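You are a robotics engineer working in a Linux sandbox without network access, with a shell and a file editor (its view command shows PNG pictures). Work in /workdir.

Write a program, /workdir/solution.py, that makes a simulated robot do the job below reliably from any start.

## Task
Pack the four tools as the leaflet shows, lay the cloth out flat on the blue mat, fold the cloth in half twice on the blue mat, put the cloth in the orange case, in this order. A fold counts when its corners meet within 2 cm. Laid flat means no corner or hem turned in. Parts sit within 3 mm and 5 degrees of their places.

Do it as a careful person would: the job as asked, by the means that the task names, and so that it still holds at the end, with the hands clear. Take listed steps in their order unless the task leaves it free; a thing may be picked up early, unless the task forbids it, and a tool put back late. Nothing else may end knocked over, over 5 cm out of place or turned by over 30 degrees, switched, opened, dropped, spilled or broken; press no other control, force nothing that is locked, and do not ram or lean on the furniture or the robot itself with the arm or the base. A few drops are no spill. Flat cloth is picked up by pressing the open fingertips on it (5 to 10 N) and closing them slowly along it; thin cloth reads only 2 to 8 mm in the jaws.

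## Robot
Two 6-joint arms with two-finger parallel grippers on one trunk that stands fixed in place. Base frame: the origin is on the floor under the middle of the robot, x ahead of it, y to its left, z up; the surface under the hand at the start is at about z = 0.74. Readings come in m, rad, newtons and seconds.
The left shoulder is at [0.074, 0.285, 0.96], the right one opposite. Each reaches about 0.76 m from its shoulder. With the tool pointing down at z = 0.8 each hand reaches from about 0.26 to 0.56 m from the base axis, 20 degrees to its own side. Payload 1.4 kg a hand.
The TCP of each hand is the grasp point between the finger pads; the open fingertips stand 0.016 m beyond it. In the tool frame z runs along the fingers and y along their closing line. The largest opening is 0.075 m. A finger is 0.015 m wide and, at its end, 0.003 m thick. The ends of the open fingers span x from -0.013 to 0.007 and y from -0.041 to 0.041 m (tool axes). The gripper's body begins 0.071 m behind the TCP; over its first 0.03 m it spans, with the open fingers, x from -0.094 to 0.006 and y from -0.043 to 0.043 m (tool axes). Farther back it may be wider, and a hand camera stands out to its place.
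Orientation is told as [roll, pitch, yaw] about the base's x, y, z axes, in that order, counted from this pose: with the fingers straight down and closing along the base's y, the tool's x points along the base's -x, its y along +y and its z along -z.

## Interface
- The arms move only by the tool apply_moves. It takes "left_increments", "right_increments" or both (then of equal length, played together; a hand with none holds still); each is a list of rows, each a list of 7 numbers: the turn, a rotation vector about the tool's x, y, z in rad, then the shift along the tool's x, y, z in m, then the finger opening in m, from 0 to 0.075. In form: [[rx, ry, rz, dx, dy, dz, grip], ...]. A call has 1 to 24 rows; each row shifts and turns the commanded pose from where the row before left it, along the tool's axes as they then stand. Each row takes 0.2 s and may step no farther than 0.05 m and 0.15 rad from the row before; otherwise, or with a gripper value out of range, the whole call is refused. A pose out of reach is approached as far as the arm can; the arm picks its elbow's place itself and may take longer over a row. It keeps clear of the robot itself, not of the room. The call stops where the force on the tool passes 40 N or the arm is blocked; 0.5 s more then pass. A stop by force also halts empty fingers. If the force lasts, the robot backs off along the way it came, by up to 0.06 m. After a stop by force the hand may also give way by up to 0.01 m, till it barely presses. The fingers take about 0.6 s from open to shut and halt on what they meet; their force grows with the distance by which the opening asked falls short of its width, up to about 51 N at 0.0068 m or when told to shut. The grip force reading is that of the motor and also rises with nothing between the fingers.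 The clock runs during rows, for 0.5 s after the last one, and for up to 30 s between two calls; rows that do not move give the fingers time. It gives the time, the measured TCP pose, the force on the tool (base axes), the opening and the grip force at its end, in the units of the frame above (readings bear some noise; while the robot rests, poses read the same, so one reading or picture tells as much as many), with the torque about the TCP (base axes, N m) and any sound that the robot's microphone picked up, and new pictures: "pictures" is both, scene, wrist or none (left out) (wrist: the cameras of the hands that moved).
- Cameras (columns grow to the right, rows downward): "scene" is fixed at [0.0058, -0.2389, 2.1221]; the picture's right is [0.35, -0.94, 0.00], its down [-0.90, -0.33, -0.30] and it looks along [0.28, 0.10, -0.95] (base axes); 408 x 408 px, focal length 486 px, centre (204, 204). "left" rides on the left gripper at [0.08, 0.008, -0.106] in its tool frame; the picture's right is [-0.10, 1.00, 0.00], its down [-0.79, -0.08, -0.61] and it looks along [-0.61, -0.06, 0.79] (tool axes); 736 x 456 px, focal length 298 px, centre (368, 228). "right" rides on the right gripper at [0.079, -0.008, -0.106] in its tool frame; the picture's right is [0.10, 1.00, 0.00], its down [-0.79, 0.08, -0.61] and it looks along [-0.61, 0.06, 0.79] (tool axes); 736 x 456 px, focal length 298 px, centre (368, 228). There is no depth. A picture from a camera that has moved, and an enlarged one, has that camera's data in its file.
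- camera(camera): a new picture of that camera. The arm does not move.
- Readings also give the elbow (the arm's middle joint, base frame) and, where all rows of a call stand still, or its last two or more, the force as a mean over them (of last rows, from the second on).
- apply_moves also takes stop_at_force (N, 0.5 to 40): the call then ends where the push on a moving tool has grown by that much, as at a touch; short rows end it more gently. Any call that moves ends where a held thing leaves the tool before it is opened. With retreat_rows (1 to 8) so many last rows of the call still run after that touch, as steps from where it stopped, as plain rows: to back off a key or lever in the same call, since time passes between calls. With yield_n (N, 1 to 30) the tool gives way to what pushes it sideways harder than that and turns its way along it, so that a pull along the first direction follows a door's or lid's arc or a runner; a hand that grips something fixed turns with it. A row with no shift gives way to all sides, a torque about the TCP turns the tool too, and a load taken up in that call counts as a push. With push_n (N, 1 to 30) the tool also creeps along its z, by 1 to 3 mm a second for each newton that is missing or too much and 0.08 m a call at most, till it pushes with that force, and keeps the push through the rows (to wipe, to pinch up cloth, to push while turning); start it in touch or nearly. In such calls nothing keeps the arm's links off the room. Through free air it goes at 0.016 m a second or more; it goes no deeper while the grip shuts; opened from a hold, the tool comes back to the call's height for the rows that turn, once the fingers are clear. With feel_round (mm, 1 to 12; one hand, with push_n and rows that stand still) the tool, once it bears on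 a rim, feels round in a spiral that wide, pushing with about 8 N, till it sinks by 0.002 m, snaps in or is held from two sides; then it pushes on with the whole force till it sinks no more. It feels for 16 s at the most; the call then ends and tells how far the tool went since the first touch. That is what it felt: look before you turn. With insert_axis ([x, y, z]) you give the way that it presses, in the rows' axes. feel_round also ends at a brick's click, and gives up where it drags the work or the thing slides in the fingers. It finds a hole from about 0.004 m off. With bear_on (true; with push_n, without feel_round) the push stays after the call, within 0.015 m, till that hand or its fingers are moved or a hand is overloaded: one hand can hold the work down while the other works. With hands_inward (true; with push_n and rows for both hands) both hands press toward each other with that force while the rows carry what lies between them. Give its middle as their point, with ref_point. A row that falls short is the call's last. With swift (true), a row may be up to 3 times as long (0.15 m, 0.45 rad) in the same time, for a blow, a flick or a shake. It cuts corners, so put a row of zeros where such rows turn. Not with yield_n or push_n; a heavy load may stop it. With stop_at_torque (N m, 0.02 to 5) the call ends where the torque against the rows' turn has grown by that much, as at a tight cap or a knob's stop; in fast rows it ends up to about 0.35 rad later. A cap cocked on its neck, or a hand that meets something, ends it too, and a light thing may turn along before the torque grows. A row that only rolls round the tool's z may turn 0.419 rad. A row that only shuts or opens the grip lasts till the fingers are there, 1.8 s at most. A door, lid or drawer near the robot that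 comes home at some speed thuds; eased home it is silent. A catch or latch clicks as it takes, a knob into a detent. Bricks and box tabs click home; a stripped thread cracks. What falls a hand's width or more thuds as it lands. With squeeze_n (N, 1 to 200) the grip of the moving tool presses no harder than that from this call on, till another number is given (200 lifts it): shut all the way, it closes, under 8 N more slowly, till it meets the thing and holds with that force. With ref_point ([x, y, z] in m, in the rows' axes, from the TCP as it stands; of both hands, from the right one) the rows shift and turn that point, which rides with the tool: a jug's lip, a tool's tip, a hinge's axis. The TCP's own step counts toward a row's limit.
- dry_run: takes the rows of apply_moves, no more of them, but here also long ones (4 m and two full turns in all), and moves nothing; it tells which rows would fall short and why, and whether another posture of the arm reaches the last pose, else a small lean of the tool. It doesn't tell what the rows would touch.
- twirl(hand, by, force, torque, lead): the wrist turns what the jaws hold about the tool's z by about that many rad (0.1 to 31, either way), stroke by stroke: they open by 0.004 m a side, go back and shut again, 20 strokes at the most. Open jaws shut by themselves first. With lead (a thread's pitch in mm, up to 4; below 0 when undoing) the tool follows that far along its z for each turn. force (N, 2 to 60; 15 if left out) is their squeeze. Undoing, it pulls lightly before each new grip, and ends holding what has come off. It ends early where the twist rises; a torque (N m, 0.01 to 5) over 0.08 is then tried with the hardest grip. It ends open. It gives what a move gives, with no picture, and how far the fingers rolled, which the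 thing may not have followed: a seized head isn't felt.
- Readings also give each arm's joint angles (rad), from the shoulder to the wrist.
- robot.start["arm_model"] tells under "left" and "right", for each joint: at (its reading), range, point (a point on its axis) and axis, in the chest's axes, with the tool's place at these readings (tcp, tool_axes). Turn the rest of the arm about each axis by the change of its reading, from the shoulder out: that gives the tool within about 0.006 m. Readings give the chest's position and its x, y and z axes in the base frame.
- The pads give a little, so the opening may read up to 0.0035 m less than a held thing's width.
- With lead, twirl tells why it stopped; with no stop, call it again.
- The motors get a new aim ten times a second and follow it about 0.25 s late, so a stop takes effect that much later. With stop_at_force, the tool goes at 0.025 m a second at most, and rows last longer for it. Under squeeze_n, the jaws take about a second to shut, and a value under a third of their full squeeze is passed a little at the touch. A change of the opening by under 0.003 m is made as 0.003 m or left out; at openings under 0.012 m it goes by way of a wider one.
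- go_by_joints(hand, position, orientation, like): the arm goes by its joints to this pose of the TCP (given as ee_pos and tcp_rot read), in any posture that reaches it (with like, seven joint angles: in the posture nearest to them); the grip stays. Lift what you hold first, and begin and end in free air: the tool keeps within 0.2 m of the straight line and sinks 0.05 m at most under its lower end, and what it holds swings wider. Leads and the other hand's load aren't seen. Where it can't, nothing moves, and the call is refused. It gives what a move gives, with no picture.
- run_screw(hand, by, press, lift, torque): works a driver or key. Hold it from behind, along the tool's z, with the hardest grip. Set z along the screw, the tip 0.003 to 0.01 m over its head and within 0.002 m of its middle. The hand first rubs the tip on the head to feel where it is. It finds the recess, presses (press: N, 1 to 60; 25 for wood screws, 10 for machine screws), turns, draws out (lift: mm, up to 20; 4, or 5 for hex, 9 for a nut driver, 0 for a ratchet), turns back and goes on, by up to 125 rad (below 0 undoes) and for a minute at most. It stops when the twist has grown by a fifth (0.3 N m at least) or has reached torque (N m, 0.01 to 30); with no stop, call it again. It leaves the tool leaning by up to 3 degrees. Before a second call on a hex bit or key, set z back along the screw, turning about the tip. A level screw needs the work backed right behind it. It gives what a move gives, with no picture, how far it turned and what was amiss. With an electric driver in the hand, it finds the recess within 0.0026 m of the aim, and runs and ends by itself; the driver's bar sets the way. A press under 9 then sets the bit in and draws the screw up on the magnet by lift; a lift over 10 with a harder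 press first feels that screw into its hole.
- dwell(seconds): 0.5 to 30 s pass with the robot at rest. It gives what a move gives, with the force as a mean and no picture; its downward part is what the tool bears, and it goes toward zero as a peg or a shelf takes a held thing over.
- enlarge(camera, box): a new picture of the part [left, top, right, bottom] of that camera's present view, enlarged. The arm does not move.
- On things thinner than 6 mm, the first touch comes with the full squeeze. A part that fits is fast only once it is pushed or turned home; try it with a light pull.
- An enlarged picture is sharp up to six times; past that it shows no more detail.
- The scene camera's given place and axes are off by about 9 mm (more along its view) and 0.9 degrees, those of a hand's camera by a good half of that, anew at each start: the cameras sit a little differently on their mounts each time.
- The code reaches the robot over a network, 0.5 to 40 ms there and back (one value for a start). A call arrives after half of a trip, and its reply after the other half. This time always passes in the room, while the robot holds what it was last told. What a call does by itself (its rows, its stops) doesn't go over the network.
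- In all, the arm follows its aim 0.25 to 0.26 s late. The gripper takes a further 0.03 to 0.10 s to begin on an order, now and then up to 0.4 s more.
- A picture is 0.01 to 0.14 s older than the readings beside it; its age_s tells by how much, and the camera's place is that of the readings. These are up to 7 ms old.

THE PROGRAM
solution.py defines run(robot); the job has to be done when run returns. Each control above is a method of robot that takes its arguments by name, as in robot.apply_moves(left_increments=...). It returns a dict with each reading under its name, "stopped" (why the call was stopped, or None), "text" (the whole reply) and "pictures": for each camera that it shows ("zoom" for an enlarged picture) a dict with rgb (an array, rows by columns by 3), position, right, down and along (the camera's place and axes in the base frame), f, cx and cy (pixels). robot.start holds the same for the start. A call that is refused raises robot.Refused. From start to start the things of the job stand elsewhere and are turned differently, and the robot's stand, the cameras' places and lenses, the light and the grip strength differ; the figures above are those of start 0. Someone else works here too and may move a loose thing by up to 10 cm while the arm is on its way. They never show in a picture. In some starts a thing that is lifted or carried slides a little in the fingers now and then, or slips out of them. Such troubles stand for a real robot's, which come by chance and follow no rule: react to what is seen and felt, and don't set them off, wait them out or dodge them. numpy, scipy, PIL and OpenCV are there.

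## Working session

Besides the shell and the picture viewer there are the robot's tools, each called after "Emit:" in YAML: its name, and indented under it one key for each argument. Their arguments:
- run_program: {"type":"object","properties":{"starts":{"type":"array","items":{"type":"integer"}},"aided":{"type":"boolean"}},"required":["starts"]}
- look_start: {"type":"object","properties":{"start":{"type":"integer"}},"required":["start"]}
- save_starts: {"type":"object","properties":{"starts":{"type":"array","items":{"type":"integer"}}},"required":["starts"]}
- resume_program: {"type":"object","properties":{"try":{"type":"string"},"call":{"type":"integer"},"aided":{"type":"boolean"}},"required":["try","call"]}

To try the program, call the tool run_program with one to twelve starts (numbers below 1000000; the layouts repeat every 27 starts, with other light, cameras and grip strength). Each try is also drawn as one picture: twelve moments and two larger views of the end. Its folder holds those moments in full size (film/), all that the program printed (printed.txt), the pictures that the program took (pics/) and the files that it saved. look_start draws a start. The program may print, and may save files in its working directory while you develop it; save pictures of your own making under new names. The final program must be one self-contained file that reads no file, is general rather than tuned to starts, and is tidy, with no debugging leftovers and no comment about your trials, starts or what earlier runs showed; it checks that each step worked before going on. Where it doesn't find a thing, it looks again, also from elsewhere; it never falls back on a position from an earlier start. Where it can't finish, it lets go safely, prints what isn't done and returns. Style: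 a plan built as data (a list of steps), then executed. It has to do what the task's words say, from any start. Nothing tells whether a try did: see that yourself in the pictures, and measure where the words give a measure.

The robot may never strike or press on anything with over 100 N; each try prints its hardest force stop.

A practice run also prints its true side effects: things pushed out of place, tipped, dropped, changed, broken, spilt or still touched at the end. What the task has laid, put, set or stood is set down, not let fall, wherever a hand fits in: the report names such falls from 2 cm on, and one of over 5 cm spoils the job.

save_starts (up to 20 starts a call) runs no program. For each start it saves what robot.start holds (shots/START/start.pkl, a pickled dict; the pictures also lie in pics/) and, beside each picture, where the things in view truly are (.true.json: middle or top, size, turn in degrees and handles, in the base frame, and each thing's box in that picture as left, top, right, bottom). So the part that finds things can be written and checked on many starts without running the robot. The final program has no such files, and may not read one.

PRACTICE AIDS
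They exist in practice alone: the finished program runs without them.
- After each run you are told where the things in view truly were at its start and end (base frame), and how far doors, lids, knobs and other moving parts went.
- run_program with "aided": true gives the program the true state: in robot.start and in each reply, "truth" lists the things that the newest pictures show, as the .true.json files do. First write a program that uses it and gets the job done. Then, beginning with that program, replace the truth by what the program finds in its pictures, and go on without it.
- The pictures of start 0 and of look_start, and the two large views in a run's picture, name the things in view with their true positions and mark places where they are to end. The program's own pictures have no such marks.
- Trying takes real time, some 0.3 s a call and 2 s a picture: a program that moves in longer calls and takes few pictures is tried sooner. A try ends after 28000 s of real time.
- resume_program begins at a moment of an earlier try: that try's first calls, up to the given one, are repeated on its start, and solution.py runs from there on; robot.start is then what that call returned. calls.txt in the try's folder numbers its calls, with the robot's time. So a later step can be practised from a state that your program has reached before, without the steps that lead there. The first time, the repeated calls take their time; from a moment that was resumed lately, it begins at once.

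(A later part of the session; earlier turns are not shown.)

```bash
cd /workdir/dev; sed -n 135,201p src/50_things.py; python - <<'E'
import glob,cv2,numpy as np
def mont(fs,out):
    ims=[cv2.resize(cv2.imread(f),(490,304)) for f in fs]
    for im,f in zip(ims,fs): cv2.putText(im,f[-13:-4],(3,16),0,0.6,(255,255,255),2)
    while len(ims)%3: ims.append(ims[0]*0)
    cv2.imwrite(out,np.vstack([np.hstack(ims[i:i+3]) for i in range(0,len(ims),3)]))
f=sorted(glob.glob('/workdir/runs/077_start506/pics/*right.png'));print([x[-13:-10] for x in f]);mont(f[-21:-15],'m1.png')
f=sorted(glob.glob('/workdir/runs/077_start511/pics/*right.png'));print([x[-13:-10] for x in f]);mont(f[-9:],'m2.png')
f=sorted(glob.glob('/workdir/runs/077_start508/pics/*right.png'),key=lambda x:int(x.split('/')[-1].split('_')[0]));mont(f[-6:],'m3.png')
E
grep -n "def is_\(green\|blu\|yell\|oran\|red\|mag\|whit\)" -A4 src/20_vision.py | head -50
```

```text
class Tool(Shape):
    """A tool whose foot is its frame's origin and whose longer side lies along x.

    Its body is made of rounded boxes (half length, half breadth, radius, top); it is gripped at a height where it
    has the given length and breadth. The pocket is its place in the case.
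    """

    def __init__(self, name, colour, shade, layers, body, height, widths, pocket):
        self.round = widths[0] == widths[1]
        super().__init__(name, colour, shade, layers, [0.0] if self.round else np.radians([0, 45, 90, 135]))
        self.body, self.height, self.widths = body, height, widths
        self.pocket = standing(pocket, 0.0, FLOOR_Z - TABLE_Z)
        self.solids = [prism(disc(r) if r else rectangle((x, y)), 0.0, top) for x, y, r, top in body]
        self.points = np.vstack([LATTICE @ box((-x - r, x + r), (-y - r, y + r), (0, top)) for x, y, r, top in body])
        for roll, yaw in itertools.product([np.pi / 2, 0.0][:2 - self.round], np.arange(8) * np.pi / 4):
            R = rot_z(yaw) @ rot_y(np.pi / 2) @ rot_z(roll)
            self.rests.append((-(self.points @ R[2]).min() * UP - height * R[:, 2], R))

    def back_to_front(self, view, pose):
        return sorted(self.layers, key=lambda layer: -abs(layer[1][:, 2].mean() - (view.p - pose[0]) @ pose[1][:, 2]))

    def blocks(self, pose):
        p, R = pose
        if is_upright(pose):
            return [Block((*p[:2], bearing(R[:, 0])), (x, y), p[2] + top, radius=r) for x, y, r, top in self.body]
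        points = carried(self.points, *pose)
        half = np.ptp(points @ rot_z(bearing(R[:, 2])), axis=0)[:2] / 2
        return [Block((*points.mean(0)[:2], bearing(R[:, 2])), half, points[:, 2].max())]


TOOLS = [
    Tool("screen spray", is_navy, (0, -1.5, 1),
         [(False, prism(disc(0.0172), 0.0, 0.0295)), (True, prism(disc(0.0173), 0.0295, 0.0675)),
          (False, prism(disc(0.0172), 0.0675, 0.082, 0.55)), (True, prism(disc(0.0094), 0.082, 0.1055))],
         [(0, 0, 0.0175, 0.08), (0, 0, 0.0095, 0.106)], 0.056, (0.034, 0.034), (0.1397, 0.0777)),
    Tool("module puller", is_red, (1, -1, 0),
         [(False, prism(rectangle((0.025, 0.016)), 0.0, 0.0144)), (True, prism(rectangle((0.0085, 0.0058)), 0.0144, 0.047)),
          (True, rounded(prism(rectangle((0.0257, 0.0053)), 0.051, 0.060), 0.004))],
         [(0.025, 0.016, 0, 0.014), (0.03, 0.0095, 0, 0.064)], 0.056, (0.060, 0.018), (0.1397, 0.0194)),
    Tool("dusting brush", is_green, (-1, 1, 0),
         [(True, prism(rectangle((0.020, 0.006)), 0.0, 0.0575)), (False, prism(rectangle((0.0205, 0.0065)), 0.0575, 0.09))],
         [(0.0205, 0.0065, 0, 0.09)], 0.058, (0.041, 0.013), (0.1397, -0.0338)),
    Tool("pocket torch", is_purple, (0, -1, 1),
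         [(False, prism(disc(0.013), 0.0, 0.030, 0.8)), (True, prism(disc(0.010), 0.030, 0.080)),
          (False, prism(disc(0.0058), 0.080, 0.084))],
         [(0, 0, 0.013, 0.084)], 0.062, (0.020, 0.020), (0.1397, -0.0795)),
]

# The case's origin lies under the middle of its free floor; its foam insert lies toward +x.
CASE = Shape("service case", is_orange, (1, 0, -1),
             [(True, box((-0.106, 0.180), (-0.106, 0.106), (0.0, 0.036))),
              (False, box((0.102, 0.176), (-0.102, 0.102), (0.004, 0.032)), box((-0.102, 0.176), (-0.102, 0.102), (0.036,)))],
             np.radians([-20, 0, 20]), [prism(disc(0.12), 0.004, 0.004)])
CASE_WALLS = (((0.037, 0.104), (0.143, 0.002), RIM_Z), ((0.037, -0.104), (0.143, 0.002), RIM_Z),
              ((-0.104, 0), (0.002, 0.106), RIM_Z), ((0.178, 0), (0.002, 0.106), RIM_Z), ((0.139, 0), (0.037, 0.102), FOAM_Z))

# The leaflet is known by the orange drawings on its leaning face.
LEAFLET_HALF, LEAFLET_TOP, LEAFLET_LEAN = (0.0965, 0.21), 1.005, 0.61
LEAFLET = Shape("case leaflet", is_orange, (1, 0, -1), [
    (True, np.array([[rise * np.sin(LEAFLET_LEAN) - LEAFLET_HALF[0], y, rise * np.cos(LEAFLET_LEAN)] for y, rise in drawing]))
    for drawing in (((-0.163, 0.020), (-0.090, 0.020), (-0.092, 0.093), (-0.166, 0.093)),
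                    ((0.092, 0.053), (0.047, 0.096), (-0.040, 0.083), (0.023, 0.025)),
                    ((0.210, 0.195), (0.190, 0.218), (0.125, 0.212), (0.166, 0.175)))], np.radians([-10, 0, 10]))


['000', '002', '021', '024', '026', '029', '031', '033', '037', '039', '043', '046', '050', '052', '055', '058', '061', '064', '067', '071', '074', '076', '079', '082', '085', '088', '092', '094', '097', '100', '102', '105', '107']
['000', '002', '021', '024', '026', '029', '031', '033', '037', '039', '043', '046', '049', '052', '054', '057', '059', '065', '067', '076', '081', '088', '092', '105', '108', '110', '115', '118', '131', '134', '139', '141', '145', '147', '150', '152', '154', '157', '162', '164', '168', '170', '172', '174', '177', '179', '185', '187', '190', '192', '195', '197', '199', '202', '207', '209', '212', '215', '217', '219', '221', '224', '229', '231', '234', '236', '239', '241', '243', '245', '249', '255', '257', '260', '262', '265', '267', '269', '271', '276', '279', '282', '284', '286', '288', '290', '293', '298', '300', '303', '305', '307', '310', '312', '314', '319', '321', '325', '327', '329', '331', '333', '335', '341', '343', '346', '348', '350', '352', '354', '357']
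99:def is_yellowish(rgb):
100-    r, g, b = np.moveaxis(rgb, -1, 0)
101-    return (g > 1.5 * b) & (g > 0.6 * r)
102-
103-
104:def is_orange(rgb):
105-    r, g, b = np.moveaxis(rgb, -1, 0)
106-    return (contrast(r, b) > 0.25) & (g < 0.7 * r) & (g - b > 0.19 * (r - b))
107-
108-
--
114:def is_red(rgb):
115-    r, g, b = np.moveaxis(rgb, -1, 0)
116-    return (contrast(r, g) > 0.3) & (g - b < 0.17 * (r - b))
117-
118-
119:def is_green(rgb):
120-    r, g, b = np.moveaxis(rgb, -1, 0)
121-    return (contrast(g, r) > 0.16) & (contrast(g, b) > 0.1)
122-
123-
```

View /workdir/dev/m1.png

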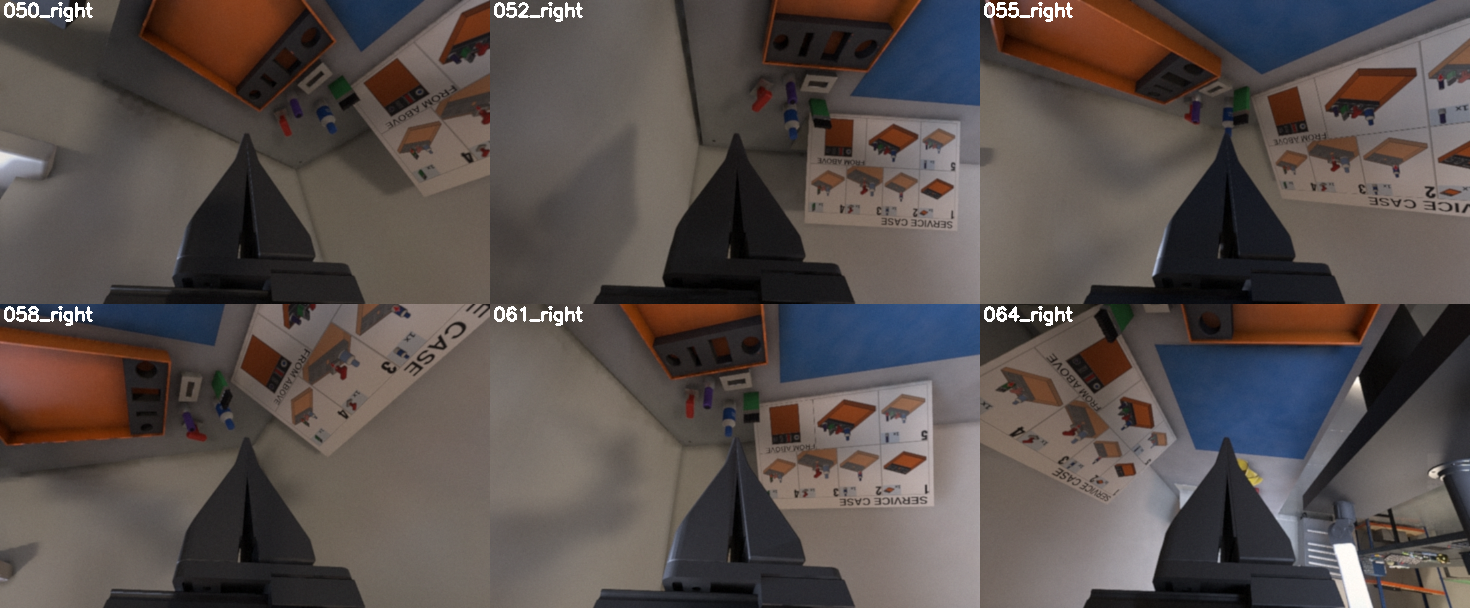

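View /workdir/dev/m2.png

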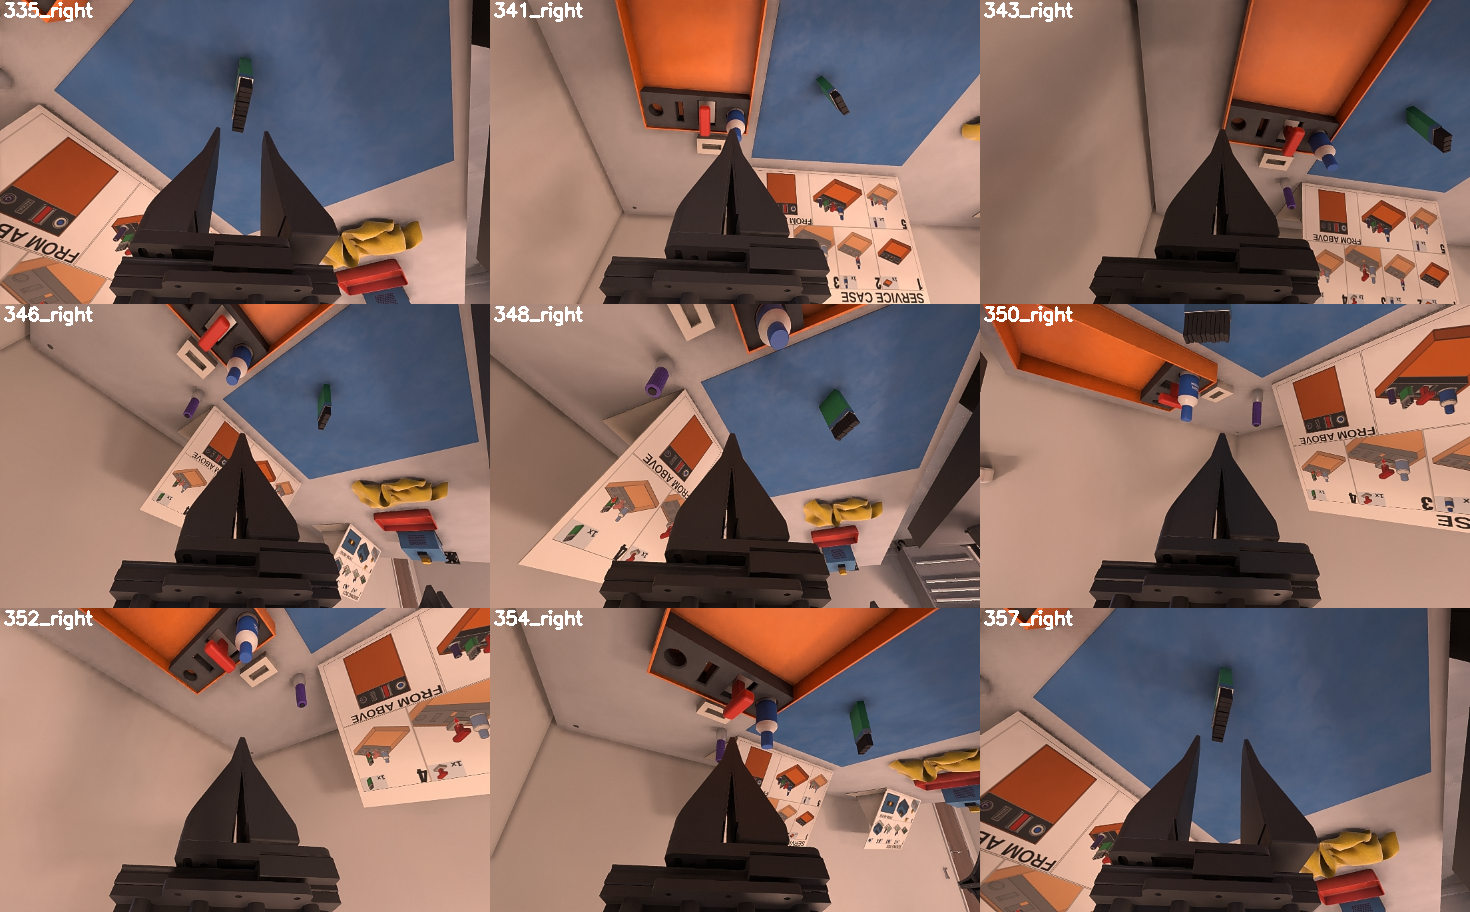

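View /workdir/dev/m3.png

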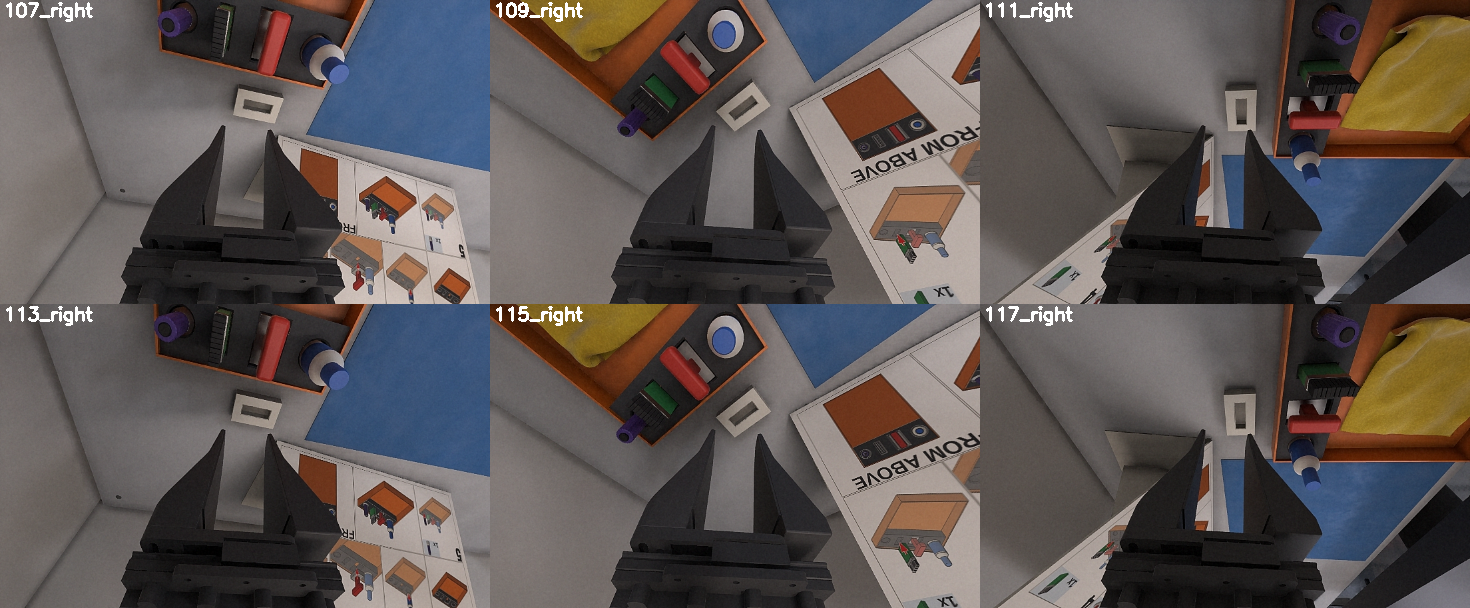

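```bash
cd /workdir/dev; sed -n 1,135p src/20_vision.py | grep -v '^$' | sed -n '1,60p;75,115p'; grep -n "gain" src/30_arm.py src/40_rig.py
```

```text
# ---------------------------------------------------------------- pictures
class View:
    """A picture with the best known pose of its camera."""
    def __init__(self, picture, gain=None):
        rgb = picture["rgb"].astype(np.float32)
        self.gain = white_balance(rgb) if gain is None else gain
        self.rgb = cv2.GaussianBlur(rgb * self.gain, (0, 0), 0.7)
        self.size = np.array(rgb.shape[1::-1])
        self.f = float(picture["f"])
        self.centre = np.array([picture["cx"], picture["cy"]], float) - 0.5
        self.p = np.array(picture["position"], float)
        self.R = Rotation.from_matrix(np.array([picture[k] for k in ("right", "down", "along")]).T).as_matrix()
        self.blocked, self.masks, self.level = np.zeros(rgb.shape[:2], bool), {}, 0.0
    def behind(self, solids, level=0.0):
        """The same view for a thing that some solids hide, as something does whatever of it lies below a level."""
        view = copy.copy(self)
        view.blocked, view.level = self.blocked | grown(self.shadow(solids), 2), level
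        return view
    def mask(self, colour):
        """Where a colour test holds, without specks and small holes."""
        if colour not in self.masks:
            self.masks[colour] = cv2.medianBlur(colour(self.rgb).astype(np.uint8), 3) > 0
        return self.masks[colour]
    def pixels(self, points):
        x = (np.asarray(points) - self.p) @ self.R
        return self.f * x[..., :2] / np.maximum(x[..., 2:], 1e-3) + self.centre
    def sight(self, pixels):
        """Lines of sight in the camera's axes, with a depth of one."""
        return at((np.asarray(pixels, float) - self.centre) / self.f, 1.0)
    def on_level(self, pixels, z):
        rays = self.sight(pixels) @ self.R.T
        return self.p + rays * ((z - self.p[2]) / np.minimum(rays[..., 2], -1e-3))[..., None]
    def sample(self, image, pixels, outside=0.0):
        where = [pixels[..., 1], pixels[..., 0]]
        if image.ndim == 3:
            return np.stack([self.sample(image[..., k], pixels, outside) for k in range(image.shape[2])], -1)
        return ndimage.map_coordinates(image.view(np.uint8) if image.dtype == bool else image, where,
                                       output=np.float32, order=1, cval=outside)
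    def free(self, pixels):
        return self.sample(self.blocked, pixels, 1.0) < 0.01
    def shadow(self, solids):
        """The mask of the pixels that convex solids cover."""
        mask = np.zeros(self.size[::-1], np.uint8)
        for solid in solids:
            depth = (solid - self.p) @ self.R[:, 2] - 0.005
            front, back = np.flatnonzero(depth > 0), np.flatnonzero(depth <= 0)
            cuts = [solid[i] + (solid[j] - solid[i]) * depth[i] / (depth[i] - depth[j]) for i in front for j in back]
            if len(front):
                corners = np.clip(self.pixels(np.vstack([solid[front]] + cuts)), -3e4, 3e4)
                cv2.fillConvexPoly(mask, cv2.convexHull(np.round(corners).astype(np.int32)), 1)
        return mask > 0
    def shift(self, twist):
        self.p = self.p + twist[:3]
        self.R = exp_rot(twist[3:]) @ self.R
def white_balance(rgb):
    """Channel gains that make the table and the walls a neutral grey."""
    px = rgb[::4, ::4].reshape(-1, 3)
    px = px[(px.min(1) > 60) & (px.max(1) < 245)]
    gain = np.ones(3, np.float32)
    for spread in (0.3, 0.15):
    return (contrast(g, b) > 0.2) & (g > 0.72 * r) & (g < 1.15 * r)
def is_yellowish(rgb):
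    r, g, b = np.moveaxis(rgb, -1, 0)
    return (g > 1.5 * b) & (g > 0.6 * r)
def is_orange(rgb):
    r, g, b = np.moveaxis(rgb, -1, 0)
    return (contrast(r, b) > 0.25) & (g < 0.7 * r) & (g - b > 0.19 * (r - b))
def is_navy(rgb):
    r, g, b = np.moveaxis(rgb, -1, 0)
    return (g < 0.59 * b - 1) & (contrast(g, r) > 0.08)
def is_red(rgb):
    r, g, b = np.moveaxis(rgb, -1, 0)
    return (contrast(r, g) > 0.3) & (g - b < 0.17 * (r - b))
def is_green(rgb):
    r, g, b = np.moveaxis(rgb, -1, 0)
    return (contrast(g, r) > 0.16) & (contrast(g, b) > 0.1)
def is_purple(rgb):
    r, g, b = np.moveaxis(rgb, -1, 0)
    return (contrast(b, g) > 0.18) & (contrast(r, g) > 0.04) & (b > r)
def grown(mask, pixels):
    """A mask grown by so many pixels, or shrunk if they are below zero."""
    size = 2 * int(round(abs(pixels))) + 1
    disc = cv2.getStructuringElement(cv2.MORPH_ELLIPSE, (size, size))
    return (cv2.dilate if pixels > 0 else cv2.erode)(mask.astype(np.uint8), disc) > 0
src/30_arm.py:29:        self.gain = camera.gain
src/40_rig.py:124:        view = View(picture, arm.gain)
```

```bash
cd /workdir/dev; ls src; grep -n "def is_navy" -A14 src/*.py; grep -n "ALLOWANCE\|TIME_TO_REFOLD" src/*.py; grep -n "def close_in" -A50 src/*.py; grep -n "def is_packed" -A25 src/*.py; grep -n "def check_tools" -A30 src/*.py
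```

```text
05_dbg.py
10_geometry.py
15_shapes.py
20_vision.py
30_arm.py
40_rig.py
50_things.py
52_bench.py
55_packing.py
60_sheet.py
70_cloth.py
75_fold.py
80_plan.py
src/20_vision.py:109:def is_navy(rgb):
src/20_vision.py-110-    r, g, b = np.moveaxis(rgb, -1, 0)
src/20_vision.py-111-    return (g < 0.59 * b - 1) & (contrast(g, r) > 0.08)
src/20_vision.py-112-
src/20_vision.py-113-
src/20_vision.py-114-def is_red(rgb):
src/20_vision.py-115-    r, g, b = np.moveaxis(rgb, -1, 0)
src/20_vision.py-116-    return (contrast(r, g) > 0.3) & (g - b < 0.17 * (r - b))
src/20_vision.py-117-
src/20_vision.py-118-
src/20_vision.py-119-def is_green(rgb):
src/20_vision.py-120-    r, g, b = np.moveaxis(rgb, -1, 0)
src/20_vision.py-121-    return (contrast(g, r) > 0.16) & (contrast(g, b) > 0.1)
src/20_vision.py-122-
src/20_vision.py-123-
src/40_rig.py:5:ALLOWANCE, TIME_TO_REFOLD = 2100, 220
src/55_packing.py:276:        if rig.time > ALLOWANCE:
src/70_cloth.py:547:        if rig.time > ALLOWANCE:
src/75_fold.py:33:    if flaw > (1 if rig.time < ALLOWANCE - TIME_TO_REFOLD else 2):
src/80_plan.py:46:            if failures[step.name] == step.tries or rig.time > ALLOWANCE:
src/55_packing.py:153:def close_in(rig, tool, grip, width):
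src/55_packing.py-154-    """Bring the open fingers around a tool by sight and shut them. Gives the pose at which the tool was seen."""
src/55_packing.py-155-    arm = rig.arms["right"]
src/55_packing.py-156-    for back in (APPROACH / 2, 0.0):
src/55_packing.py-157-        views = [view_of(rig, rig.look("right", learn=False), tool)]
src/55_packing.py-158-        pose = tool.fit(views, rig.poses[tool.name], CLOSE_UP)
src/55_packing.py-159-        DBG.log("seen", np.round(tool.match(views, pose), 2), DBG.off(tool.name, pose))  #dbg
src/55_packing.py-160-        DBG.shape(views[0], tool, pose)  #dbg
src/55_packing.py-161-        if tool.match(views, pose)[0] < 0.5 or norm(pose[0] - rig.poses[tool.name][0]) > 0.015:
src/55_packing.py-162-            raise Trouble("the %s has been moved" % tool.name)
src/55_packing.py-163-        note_tool(rig, tool, pose)
src/55_packing.py-164-        p, R = chained(pose, grip)
src/55_packing.py-165-        rig.nudge("right", p - back * R[:, 2] - arm.pose[0], rows=3)
src/55_packing.py-166-        if norm(p - back * R[:, 2] - arm.pose[0]) > 0.016:
src/55_packing.py-167-            raise Trouble("the hand is held up on its way to the %s" % tool.name)
src/55_packing.py-168-        rig.settle({"right": (p - back * R[:, 2], R)}, 0.002, 3)
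src/55_packing.py-169-    rig.set_grip("right", 0.0, rest=1)
src/55_packing.py-170-    DBG.log("gripped", arm.opening, np.round((arm.pose[0] - p) * 1000, 1))  #dbg
src/55_packing.py-171-    if not -0.005 < arm.opening - width < 0.004:
src/55_packing.py-172-        raise Trouble("the %s is not between the fingers" % tool.name)
src/55_packing.py-173-    return pose
src/55_packing.py-174-
src/55_packing.py-175-
src/55_packing.py-176-def take_tool(rig, tool, grip, width):
src/55_packing.py-177-    """Grip a tool and lift it."""
src/55_packing.py-178-    arm, opening = rig.arms["right"], min(width + 2 * CLEARANCE, OPEN)
src/55_packing.py-179-    p, R = chained(rig.poses[tool.name], grip)
src/55_packing.py-180-    start = p - APPROACH * R[:, 2]
src/55_packing.py-181-    rig.travel({"right": (start, R, opening)}, rest=1)
src/55_packing.py-182-    try:
src/55_packing.py-183-        pose = close_in(rig, tool, grip, width)
src/55_packing.py-184-    except Trouble:
src/55_packing.py-185-        rig.set_grip("right", opening, rest=1)
src/55_packing.py-186-        rig.go("right", start, R, step=0.02)
src/55_packing.py-187-        raise
src/55_packing.py-188-    R = pose[1] @ grip[1]
src/55_packing.py-189-    middle, turn = pose[0] + tool.height * pose[1][:, 2], exp_rot(np.cross(R[:, 1], arm.pose[1][:, 1]))
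src/55_packing.py-190-    middle += R[:, 1] * ((arm.pose[0] - middle) @ R[:, 1])
src/55_packing.py-191-    hold = Hold(rig, tool, width, (middle - tool.height * turn @ pose[1][:, 2], turn @ pose[1]))
src/55_packing.py-192-    del rig.blocks[tool.name]
src/55_packing.py-193-    rig.nudge("right", 0.05 * UP, rows=3)
src/55_packing.py-194-    return hold
src/55_packing.py-195-
src/55_packing.py-196-
src/55_packing.py-197-def stand_tool(rig, hold, stands):
src/55_packing.py-198-    """Set a held tool down on the mat."""
src/55_packing.py-199-    stand = hold.bring(stands, 0.04)
src/55_packing.py-200-    rig.go("right", *hold.hand_for(stand, 0.016), step=0.015)
src/55_packing.py-201-    rig.settle({"right": hold.hand_for(stand, 0.008)}, 0.002, 3)
src/55_packing.py-202-    hold.feel()
src/55_packing.py-203-    hold.lower(MAT_Z)
src/55_packing.py:242:def is_packed(rig, tool, views):
src/55_packing.py-243-    """Whether some view shows a tool down in its pocket."""
src/55_packing.py-244-    seat = chained(rig.poses[CASE.name], tool.pocket)
src/55_packing.py-245-    for view in views:
src/55_packing.py-246-        view = view_of(rig, view, tool, FOAM_Z, seat)
src/55_packing.py-247-        p, R = pose = tool.fit([view], seat, np.diag([0.0015, 0.0015, 0.004, 0.02, 0.02, 0.02]))
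src/55_packing.py-248-        DBG.log("packed", np.round(tool.match([view], pose), 2), np.round((p - seat[0]) * 1000, 1), np.round(np.degrees(log_rot(R @ seat[1].T)), 1), DBG.rel(tool.name))  #dbg
src/55_packing.py-249-        DBG.shape(view, tool, pose)  #dbg
src/55_packing.py-250-        if tool.match([view], pose)[0] > 0.6 and norm(p - seat[0]) < 0.01 and norm(log_rot(R @ seat[1].T)) < 0.1:
src/55_packing.py-251-            rig.packed.add(tool.name)
src/55_packing.py-252-            note_tool(rig, tool, seat)
src/55_packing.py-253-            return True
src/55_packing.py-254-    return False
src/55_packing.py-255-
src/55_packing.py-256-
src/55_packing.py-257-def move_tool(rig, wanted):
src/55_packing.py-258-    """Take a tool to its pocket, by way of the mat if it needs another grip. After a mishap, set it down there."""
src/55_packing.py-259-    for _ in range(5):
src/55_packing.py-260-        tool, grip, width, stand = next_move(rig, wanted)
src/55_packing.py-261-        hold = take_tool(rig, tool, grip, width)
src/55_packing.py-262-        try:
src/55_packing.py-263-            hold.check()
src/55_packing.py-264-            if stand is None:
src/55_packing.py-265-                return seat_tool(rig, hold)
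src/55_packing.py-266-            stand_tool(rig, hold, [stand])
src/55_packing.py-267-        except Trouble as trouble:
src/75_fold.py:285:def check_tools(rig):
src/75_fold.py-286-    """Make sure that all tools are still down in their pockets."""
src/75_fold.py-287-    spots, views = [chained(rig.poses[CASE.name], tool.pocket)[0] + rise * UP for tool in TOOLS for rise in (0, tool.height)], []
src/75_fold.py-288-    astray = TOOLS
src/75_fold.py-289-    while astray and len(views) < 3:
src/75_fold.py-290-        views.append(rig.survey("right", spots, (0.25, 0.45), lowest=0.92, away_from=[view.p for view in views]))
src/75_fold.py-291-        astray = [tool for tool in astray if not is_packed(rig, tool, views[-1:])]
src/75_fold.py-292-    if astray:
src/75_fold.py-293-        raise Trouble("not in its pocket: " + ", ".join(tool.name for tool in astray))
```

```bash
cd /workdir; ls runs/077_start506 runs/077_start506/pics; cat runs/077_start506/printed.txt; echo; tail -30 runs/077_start511/printed.txt; ls runs/077_start511/pics | tail -30; nproc; uptime
```

```text
runs/077_start506:
calls.txt
film
film.png
pics
printed.txt
solution.py

runs/077_start506/pics:
000_left.json
000_left.png
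000_right.json
000_right.png
000_scene.json
000_scene.png
001_left.json
001_left.png
002_right.json
002_right.png
005_left.json
005_left.png
008_left.json
008_left.png
010_left.json
010_left.png
013_left.json
013_left.png
015_left.json
015_left.png
017_left.json
017_left.png
021_right.json
021_right.png
024_right.json
024_right.png
026_right.json
026_right.png
029_right.json
029_right.png
031_right.json
031_right.png
033_right.json
033_right.png
037_right.json
037_right.png
039_right.json
039_right.png
043_right.json
043_right.png
046_right.json
046_right.png
050_right.json
050_right.png
052_right.json
052_right.png
055_right.json
055_right.png
058_right.json
058_right.png
061_right.json
061_right.png
064_right.json
064_right.png
067_right.json
067_right.png
071_right.json
071_right.png
074_right.json
074_right.png
076_right.json
076_right.png
079_right.json
079_right.png
082_right.json
082_right.png
085_right.json
085_right.png
088_right.json
088_right.png
092_right.json
092_right.png
094_right.json
094_right.png
097_right.json
097_right.png
100_right.json
100_right.png
102_right.json
102_right.png
105_right.json
105_right.png
107_right.json
107_right.png
Could not find the tools: not to be seen: screen spray.
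Could not find the tools: not to be seen: screen spray.
Could not find the tools: not to be seen: screen spray.
Not done: find the tools; pack the screen spray; pack the module puller; pack the dusting brush; pack the pocket torch; lay the cloth out flat; fold the cloth once; check the first fold; fold the cloth again; smooth the folded cloth; draw the folded cloth straight; check the second fold; put the cloth in the case; check the cloth in the case; check the tools in the case.

Could not pack the dusting brush: the dusting brush could not be packed.
Could not pack the dusting brush: the dusting brush could not be packed.
Not done: pack the dusting brush; pack the pocket torch; lay the cloth out flat; fold the cloth once; check the first fold; fold the cloth again; smooth the folded cloth; draw the folded cloth straight; check the second fold; put the cloth in the case; check the cloth in the case; check the tools in the case.
321_right.json
321_right.png
325_right.json
325_right.png
327_right.json
327_right.png
329_right.json
329_right.png
331_right.json
331_right.png
333_right.json
333_right.png
335_right.json
335_right.png
341_right.json
341_right.png
343_right.json
343_right.png
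346_right.json
346_right.png
348_right.json
348_right.png
350_right.json
350_right.png
352_right.json
352_right.png
354_right.json
354_right.png
357_right.json
357_right.png
2
 17:26:00 up 22:49,  0 users,  load average: 0.00, 0.00, 0.02
```

```bash
cd /workdir/dev; sed -n 60,150p src/20_vision.py; grep -n "def find_tools" -B45 -A45 src/*.py | cut -d- -f3- | head -170; sed -n 1,152p src/55_packing.py; sed -n 255,300p src/55_packing.py
```

```text
                cv2.fillConvexPoly(mask, cv2.convexHull(np.round(corners).astype(np.int32)), 1)
        return mask > 0

    def shift(self, twist):
        self.p = self.p + twist[:3]
        self.R = exp_rot(twist[3:]) @ self.R


def white_balance(rgb):
    """Channel gains that make the table and the walls a neutral grey."""
    px = rgb[::4, ::4].reshape(-1, 3)
    px = px[(px.min(1) > 60) & (px.max(1) < 245)]
    gain = np.ones(3, np.float32)
    for spread in (0.3, 0.15):
        scaled = px * gain
        grey = px[np.ptp(scaled, axis=1) < spread * scaled.max(1)]
        if len(grey) > 50:
            gain = 1 / np.median(grey / grey.mean(1, keepdims=True), 0)
    return gain.astype(np.float32)


def contrast(a, b):
    return (a - b) / (a + b + 10)


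def is_mat(rgb):
    r, g, b = np.moveaxis(rgb, -1, 0)
    return (contrast(b, r) > 0.22) & (contrast(g, r) > 0.09) & (b > 40)


def is_table(rgb):
    return (rgb.min(-1) > 52) & (np.ptp(rgb, axis=-1) < 0.29 * rgb.max(-1))


def is_cloth(rgb):
    r, g, b = np.moveaxis(rgb, -1, 0)
    return (contrast(g, b) > 0.2) & (g > 0.72 * r) & (g < 1.15 * r)


def is_yellowish(rgb):
    r, g, b = np.moveaxis(rgb, -1, 0)
    return (g > 1.5 * b) & (g > 0.6 * r)


def is_orange(rgb):
    r, g, b = np.moveaxis(rgb, -1, 0)
    return (contrast(r, b) > 0.25) & (g < 0.7 * r) & (g - b > 0.19 * (r - b))


def is_navy(rgb):
    r, g, b = np.moveaxis(rgb, -1, 0)
    return (g < 0.59 * b - 1) & (contrast(g, r) > 0.08)


def is_red(rgb):
    r, g, b = np.moveaxis(rgb, -1, 0)
    return (contrast(r, g) > 0.3) & (g - b < 0.17 * (r - b))


def is_green(rgb):
    r, g, b = np.moveaxis(rgb, -1, 0)
    return (contrast(g, r) > 0.16) & (contrast(g, b) > 0.1)


def is_purple(rgb):
    r, g, b = np.moveaxis(rgb, -1, 0)
    return (contrast(b, g) > 0.18) & (contrast(r, g) > 0.04) & (b > r)


def grown(mask, pixels):
    """A mask grown by so many pixels, or shrunk if they are below zero."""
    size = 2 * int(round(abs(pixels))) + 1
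    disc = cv2.getStructuringElement(cv2.MORPH_ELLIPSE, (size, size))
    return (cv2.dilate if pixels > 0 else cv2.erode)(mask.astype(np.uint8), disc) > 0


def patches(mask, least):
    """The connected patches of a mask with at least so many pixels, largest first."""
    count, labels, stats, _ = cv2.connectedComponentsWithStats(mask.astype(np.uint8))
    order = sorted(range(1, count), key=lambda i: -stats[i, 4])
    return [labels == i for i in order if stats[i, 4] >= least]


def outline(mask, step=1, holes=False):
    """Boundary pixels of a mask and their outward normals."""
    contours, _ = cv2.findContours(mask.astype(np.uint8), cv2.RETR_LIST if holes else cv2.RETR_EXTERNAL, cv2.CHAIN_APPROX_NONE)
    if not contours:
        return np.zeros((0, 2)), np.zeros((0, 2))
    points = np.vstack([c[::step, 0] for c in contours])
    soft = cv2.GaussianBlur(mask.astype(np.float32), (0, 0), 2.5)
    slope = np.dstack([cv2.Sobel(soft, cv2.CV_32F, 1, 0), cv2.Sobel(soft, cv2.CV_32F, 0, 1)])
             and norm(rig.poses[tool.name][0][:2] - view.p[:2]) < away]
    return view.behind([carried(solid, *rig.poses[tool.name]) for tool in front for solid in tool.solids], level)


def search(rig, shapes, areas, least=2):
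    """Look at parts of the table (middle, half size, height) till all the shapes are found. Gives poses and views."""
    views, poses, spots = [], {}, np.zeros((0, 2))
    rig.set_grip("right", 0.0)
    for middle, half, height in areas:
        sights = at(middle, TABLE_Z) + box(*[np.linspace(-h, h, 4) for h in half], (0, height))
        views.append(rig.survey("right", sights[sights[:, 0] > 0.19], (0.3, 0.55), upright=0.5, lowest=0.92,
                                away_from=[view.p for view in views[-3:]]))
        grid = middle + box(*[np.arange(-h - 0.08, h + 0.08, 0.005) for h in half], (0,))[:, :2]
        spots = np.unique(np.vstack([spots, np.round(grid / 0.005) * 0.005]), axis=0)
        if len(views) >= least:
            poses.update({shape.name: shape.find(views, spots) for shape in shapes if poses.get(shape.name) is None})
            if all(pose is not None for pose in poses.values()):
                return poses, views
    raise Trouble("not to be seen: " + ", ".join(name for name, pose in poses.items() if pose is None))


def note_tool(rig, tool, pose):
    rig.poses[tool.name], rig.blocks[tool.name] = pose, tool.blocks(pose)


def note_case(rig, pose):
    rig.poses[CASE.name] = pose
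    where = (*pose[0][:2], bearing(pose[1][:, 0]))
    rig.blocks[CASE.name] = [Block((*place(where, middle), where[2]), half, top) for middle, half, top in CASE_WALLS]
    for tool in TOOLS:
        if tool.name in rig.packed:
            note_tool(rig, tool, chained(pose, tool.pocket))


def find_leaflet(rig):
    p, R = search(rig, [LEAFLET], 5 * [(rig.mat[:2] + [0.33, 0.0], (0.09, 0.2), 0.15)])[0][LEAFLET.name]
    rig.blocks[LEAFLET.name] = [Block((*p[:2], bearing(R[:, 0])), LEAFLET_HALF, LEAFLET_TOP, radius=0.006, lean=LEAFLET_LEAN)]


def find_case(rig):
    poses, views = search(rig, [CASE], 5 * [(rig.mat[:2] + [-0.04, -0.34], (0.15, 0.13), 0.04)])
    note_case(rig, poses[CASE.name])
    return views


src/52_bench.py:118:def find_tools(rig):
    """Find the tools that are not yet packed, looking also where the next one was last, and on the mat."""
    tools = [tool for tool in TOOLS if tool.name not in rig.packed]
    bench, mat = (rig.mat[:2] + [0.16, -0.36], (0.28, 0.27), 0.08), (rig.mat[:2] + [0.05, -0.05], (0.2, 0.2), 0.08)
    last = [(rig.poses[tools[0].name][0][:2], (0.12, 0.12), 0.08)] * 2 if tools[0].name in rig.poses else []
    poses, views = search(rig, tools, last + 5 * [bench] + 2 * [mat], len(last) + 3)
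    rig.poses.update(poses)
    for tool in tools:
        clear, (p, R) = [view_of(rig, view, tool) for view in views], poses[tool.name]
        fits = ([tool.fit(clear, standing(p, yaw), STANDING, 4.0) for yaw in tool.yaws] if is_upright((p, R))
                else [tool.fit(clear, (p, R), LYING, 4.0)])
        note_tool(rig, tool, max(fits, key=lambda pose: tool.match(clear, pose).sum()))
        DBG.log("refit", tool.name, np.round(tool.match(clear, rig.poses[tool.name]), 2), DBG.off(tool.name, rig.poses[tool.name]))  #dbg
    rig.blocks.pop("unseen", None)


# --------------------------------------------------------- packing the tools

APPROACH, CLEARANCE = 0.075, 0.009
CLOSE_UP = np.diag([0.006, 0.006, 0.002, 0.006, 0.006, 0.1])
# Ways to grip a tool: the fingers' tilt from its axis, and how far short of it the TCP stays.
TILTS, SHORTS = box(np.radians(np.arange(-60, 71, 5)), (0.0, 0.007, 0.013), (0,)).T[:2]
SEAT_SEARCH = 0.0035 * np.array([(0, 0), (0, 0), (-1, 0), (1, 0), (0, 1), (0, -1), (-1, 1), (-1, -1), (1, -1), (1, 1)])
# At this tilt the camera of the approaching hand sees only a tool's top.
OVERHEAD = -0.44


def crampedness(rig, tool, hand_poses, opening, rises):
    """How much the right hand lacks room at each of many poses, on the way there and at some rises above them."""
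    arm, (p, R) = rig.arms["right"], hand_poses
    steps = np.array([p - back * R[..., 2] for back in (APPROACH, APPROACH / 2)] + [p + rise * UP for rise in rises])
    postures = arm.joints_for(steps, R)
    tips = box((-0.007, 0.007), (-opening / 2, opening / 2), (TIP,))
    low = np.minimum(carried(HAND_CORNERS, p, R)[..., 2].min(-1) - 0.008, carried(tips, p, R)[..., 2].min(-1))
    lack, possible = np.full(p.shape[:-1], 9.0), (joint_room(postures).min(0) > 0) & (low > TABLE_Z)
    if possible.any():
        lack[possible] = rig.lack({"right": postures[:, possible]}, opening, [tool.name], 0.018, 0.15).max(0)
    return 3 * lack ** 2 + 14 * lack ** 4 + 0.1 * wrap(bearing(-R[..., 0]) - bearing(p - shoulder("right"))) ** 2


def plan_seating(rig, tool, grips, seat, width):
    """For each grip, a pose of the hand in the tool's frame: the best axes for the tool at its seat, and their cost."""
    axes = seat[1] @ rot_z(np.arange(0, 2 * np.pi, np.pi / 12 if tool.round else np.pi))
    costs = crampedness(rig, tool, chained((seat[0], axes[:, None]), grips), width + 0.014, (0.0, 0.04))
    return axes[costs.argmin(0)], costs.min(0)


def plan_grip(rig, tool, pose, seat):
    """A grip that has room both at a pose of the tool and at a seat: its cost, the grip, and the width held."""
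    choices, sight = [], 0.0 if tool.layers[-1][0] else 3 * np.exp(-((TILTS - OVERHEAD) / 0.16) ** 2)
    for heading in np.arange(0, 2 * np.pi, np.pi / 12 if tool.round else np.pi / 2):
        width, axes = tool.widths[int(abs(np.cos(heading)) > 0.5)], aim(heading, TILTS)
        grips = tool.height * UP - SHORTS[:, None] * axes[..., 2], axes
        if not (tool.round and choices):
            seating = plan_seating(rig, tool, grips, seat, width)[1]
        costs = (crampedness(rig, tool, chained(pose, grips), min(width + 2 * CLEARANCE, OPEN), (0.0, 0.045))
                 + seating + sight + 0.5 * TILTS ** 2 + 120 * SHORTS + 10 * width + 20 * abs(pose[1][2] @ axes[0, :, 1]))
        choices.append((costs.min(), tuple(part[costs.argmin()] for part in grips), width))
    return min(choices, key=lambda choice: choice[0])


def stands_on_mat(rig, tool):
    """Poses on the mat at which a tool can be set down for a while."""
    return [standing(rig.mat[:2] + spot, yaw, MAT_Z) for spot in ((0.0, -0.09), (0.1, -0.09), (0.06, 0.03)) for yaw in tool.yaws]


def plan_move(rig, tool, aside=False):
    """The cost of moving a tool, a grip, its width, and a stand on the mat unless it goes straight into its pocket."""
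    pose, pocket = rig.poses[tool.name], chained(rig.poses[CASE.name], tool.pocket)
    plans = [(*plan_grip(rig, tool, pose, pocket), None)] if is_upright(pose) and not aside else []
    for stand in stands_on_mat(rig, tool) if not plans or plans[0][0] > 2.2 else ():
        cost, grip, width = plan_grip(rig, tool, pose, stand)
        if cost < min([plan[0] for plan in plans], default=np.inf):
            plans.append((cost + 0.5 * plan_grip(rig, tool, stand, pocket)[0] + 0.2, grip, width, stand))
    return min(plans, key=lambda plan: plan[0])


def next_move(rig, tool):
    """The tool to move, which may be one that stands in the wanted one's way, with its grip, width and stand."""
    cost, *plan = plan_move(rig, tool)
    move = tool, *plan
    for other in TOOLS[TOOLS.index(tool) + 1:]:
        if cost > 3.0 and norm(rig.poses[other.name][0] - rig.poses[tool.name][0]) < 0.22:
            cleared = copy.copy(rig)
            cleared.blocks = {name: blocks for name, blocks in rig.blocks.items() if name != other.name}
            eased = plan_move(cleared, tool)[0]
            if eased < cost - 0.8:
                effort, *plan = plan_move(rig, other, aside=True)
                if effort < cost - 0.8:
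                    cost, move = max(eased, effort), (other, *plan)
    DBG.log("grip", move[0].name, round(cost, 2), np.round(np.degrees(attitude(rig.poses[move[0].name][1] @ move[1][1])[:2])), move[2], move[3] is not None, round(norm(move[1][0] - move[0].height * UP), 3))  #dbg
    if cost > 24:
        raise Trouble("there is no room to grip the %s" % tool.name)
    return move


class Hold:
    """The right hand's hold on a tool: the width held, and the tool's pose in the hand's frame."""

    def __init__(self, rig, tool, width, pose):
        self.rig, self.arm, self.tool, self.width = rig, rig.arms["right"], tool, width
        self.note(pose)

    def note(self, pose):
        self.rig.poses[self.tool.name], self.inside = pose, chained(inverted(self.arm.pose), pose)
        self.arm.load = carried(self.tool.points, *self.inside)

    @property
    def pose(self):
        return chained(self.arm.pose, self.inside)

    def feel(self):
        self.note(self.pose)
        if not self.arm.holding:
            raise Trouble("the %s slipped out of the fingers" % self.tool.name)

    def check(self):
        """Make sure that the tool is still held, and see whether it has slid down or swung between the fingers."""
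        self.feel()
        views, (p, R) = [view_of(self.rig, self.rig.look("right", learn=False), self.tool)], self.pose
        pivot, axes = self.arm.pose
        poses = [(p - slide * UP, R) for slide in np.arange(0, 0.04, 0.002)]
        scores = [self.tool.match(views, pose)[0] + 0.1 * (pose is poses[0]) for pose in poses]
        if max(scores) < 0.7:
            turns = [exp_rot(angle * axes[:, 1]) for angle in np.arange(-0.6, 0.61, 0.08)]
            swung = [(pivot + turn @ (p - pivot - slide * UP), turn @ R) for turn in turns for slide in (0, 0.004, 0.008)]
            poses, scores = poses + swung, scores + [self.tool.match(views, pose)[0] - 0.08 for pose in swung]
        if max(scores) < 0.95:
            swing = 0.2 * np.r_[np.cross(axes[:, 1], p - pivot), axes[:, 1]]
            twists = np.array([swing, np.r_[0.004 * axes[:, 0], 0, 0, 0], np.r_[0.004 * axes[:, 2], 0, 0, 0]]).T
            poses.append(self.tool.fit(views, poses[np.argmax(scores)], twists, 25.0))
            scores.append(self.tool.match(views, poses[-1])[0] - 0.08)
        DBG.log("held", round(scores[0] - 0.1, 2), round(max(scores), 2), np.argmax(scores), self.arm.opening, DBG.off(self.tool.name, poses[np.argmax(scores)]), DBG.rel(self.tool.name))  #dbg
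        self.note(poses[np.argmax(scores)])
        DBG.shape(views[0], self.tool, self.pose)  #dbg

    def hand_for(self, pose, height):
        """The hand's pose that has the tool at some height over a pose."""
        return chained((pose[0] + height * UP, pose[1]), inverted(self.inside))

    def bring(self, seats, height):
        """Carry the tool to some height over the seat at which the hand has most room. Gives its pose there."""
        grip = [part[None] for part in inverted(self.inside)]
        plans = [(seat[0], *plan_seating(self.rig, self.tool, grip, seat, self.width)) for seat in seats]
        p, (R,), _ = min(plans, key=lambda plan: plan[2][0])
        self.rig.travel({"right": (*self.hand_for((p, R), height), None)}, rest=1)
        self.check()
        return p, R

    def lower(self, floor):
        """Lower the tool till it stands on something. Gives how far above a floor that is."""
        for count in range(3):
            height = self.pose[0][2] - floor
            self.rig.nudge("right", -(max(height, 0) + 0.004) * UP, rows=4 + int(abs(height) / 0.03))
            DBG.log("sunk", round(self.pose[0][2] - floor, 4), DBG.rel(self.tool.name))  #dbg
            left = self.pose[0][2] - floor
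            if left < 0.0025 or (left > height - 0.003 and (count or height > 0.012)):
                break
        return left

    def release(self):
        """Open the hand and draw it back along its fingers."""
        note_tool(self.rig, self.tool, standing(self.pose[0], bearing(self.pose[1][:, 0])))
        self.arm.load = None
        self.rig.set_grip("right", min(self.width + 0.014, OPEN), rest=1)
        self.rig.nudge("right", -APPROACH * self.arm.reading[1][:, 2], rows=5)




def move_tool(rig, wanted):
    """Take a tool to its pocket, by way of the mat if it needs another grip. After a mishap, set it down there."""
    for _ in range(5):
        tool, grip, width, stand = next_move(rig, wanted)
        hold = take_tool(rig, tool, grip, width)
        try:
            hold.check()
            if stand is None:
                return seat_tool(rig, hold)
            stand_tool(rig, hold, [stand])
        except Trouble as trouble:
            DBG.log("TROUBLE", trouble, where(trouble)); print("T", trouble)  #dbg
            set_aside(rig, hold)
            raise


def pack_tool(rig, tool):
    """Set a tool into its pocket; whenever that fails, look afresh at the case and the tools."""
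    for attempt in range(6):
        if rig.time > ALLOWANCE:
            break
        try:
            if attempt:
                if is_packed(rig, tool, find_case(rig)):
                    return
                find_tools(rig)
            move_tool(rig, tool)
            if is_packed(rig, tool, [rig.look("right", learn=False)]):
                return
        except Trouble as trouble:
            DBG.log("TROUBLE", trouble, where(trouble)); print("T", trouble)  #dbg
            rig.arms["right"].load = None
    raise Trouble("the %s could not be packed" % tool.name)
```

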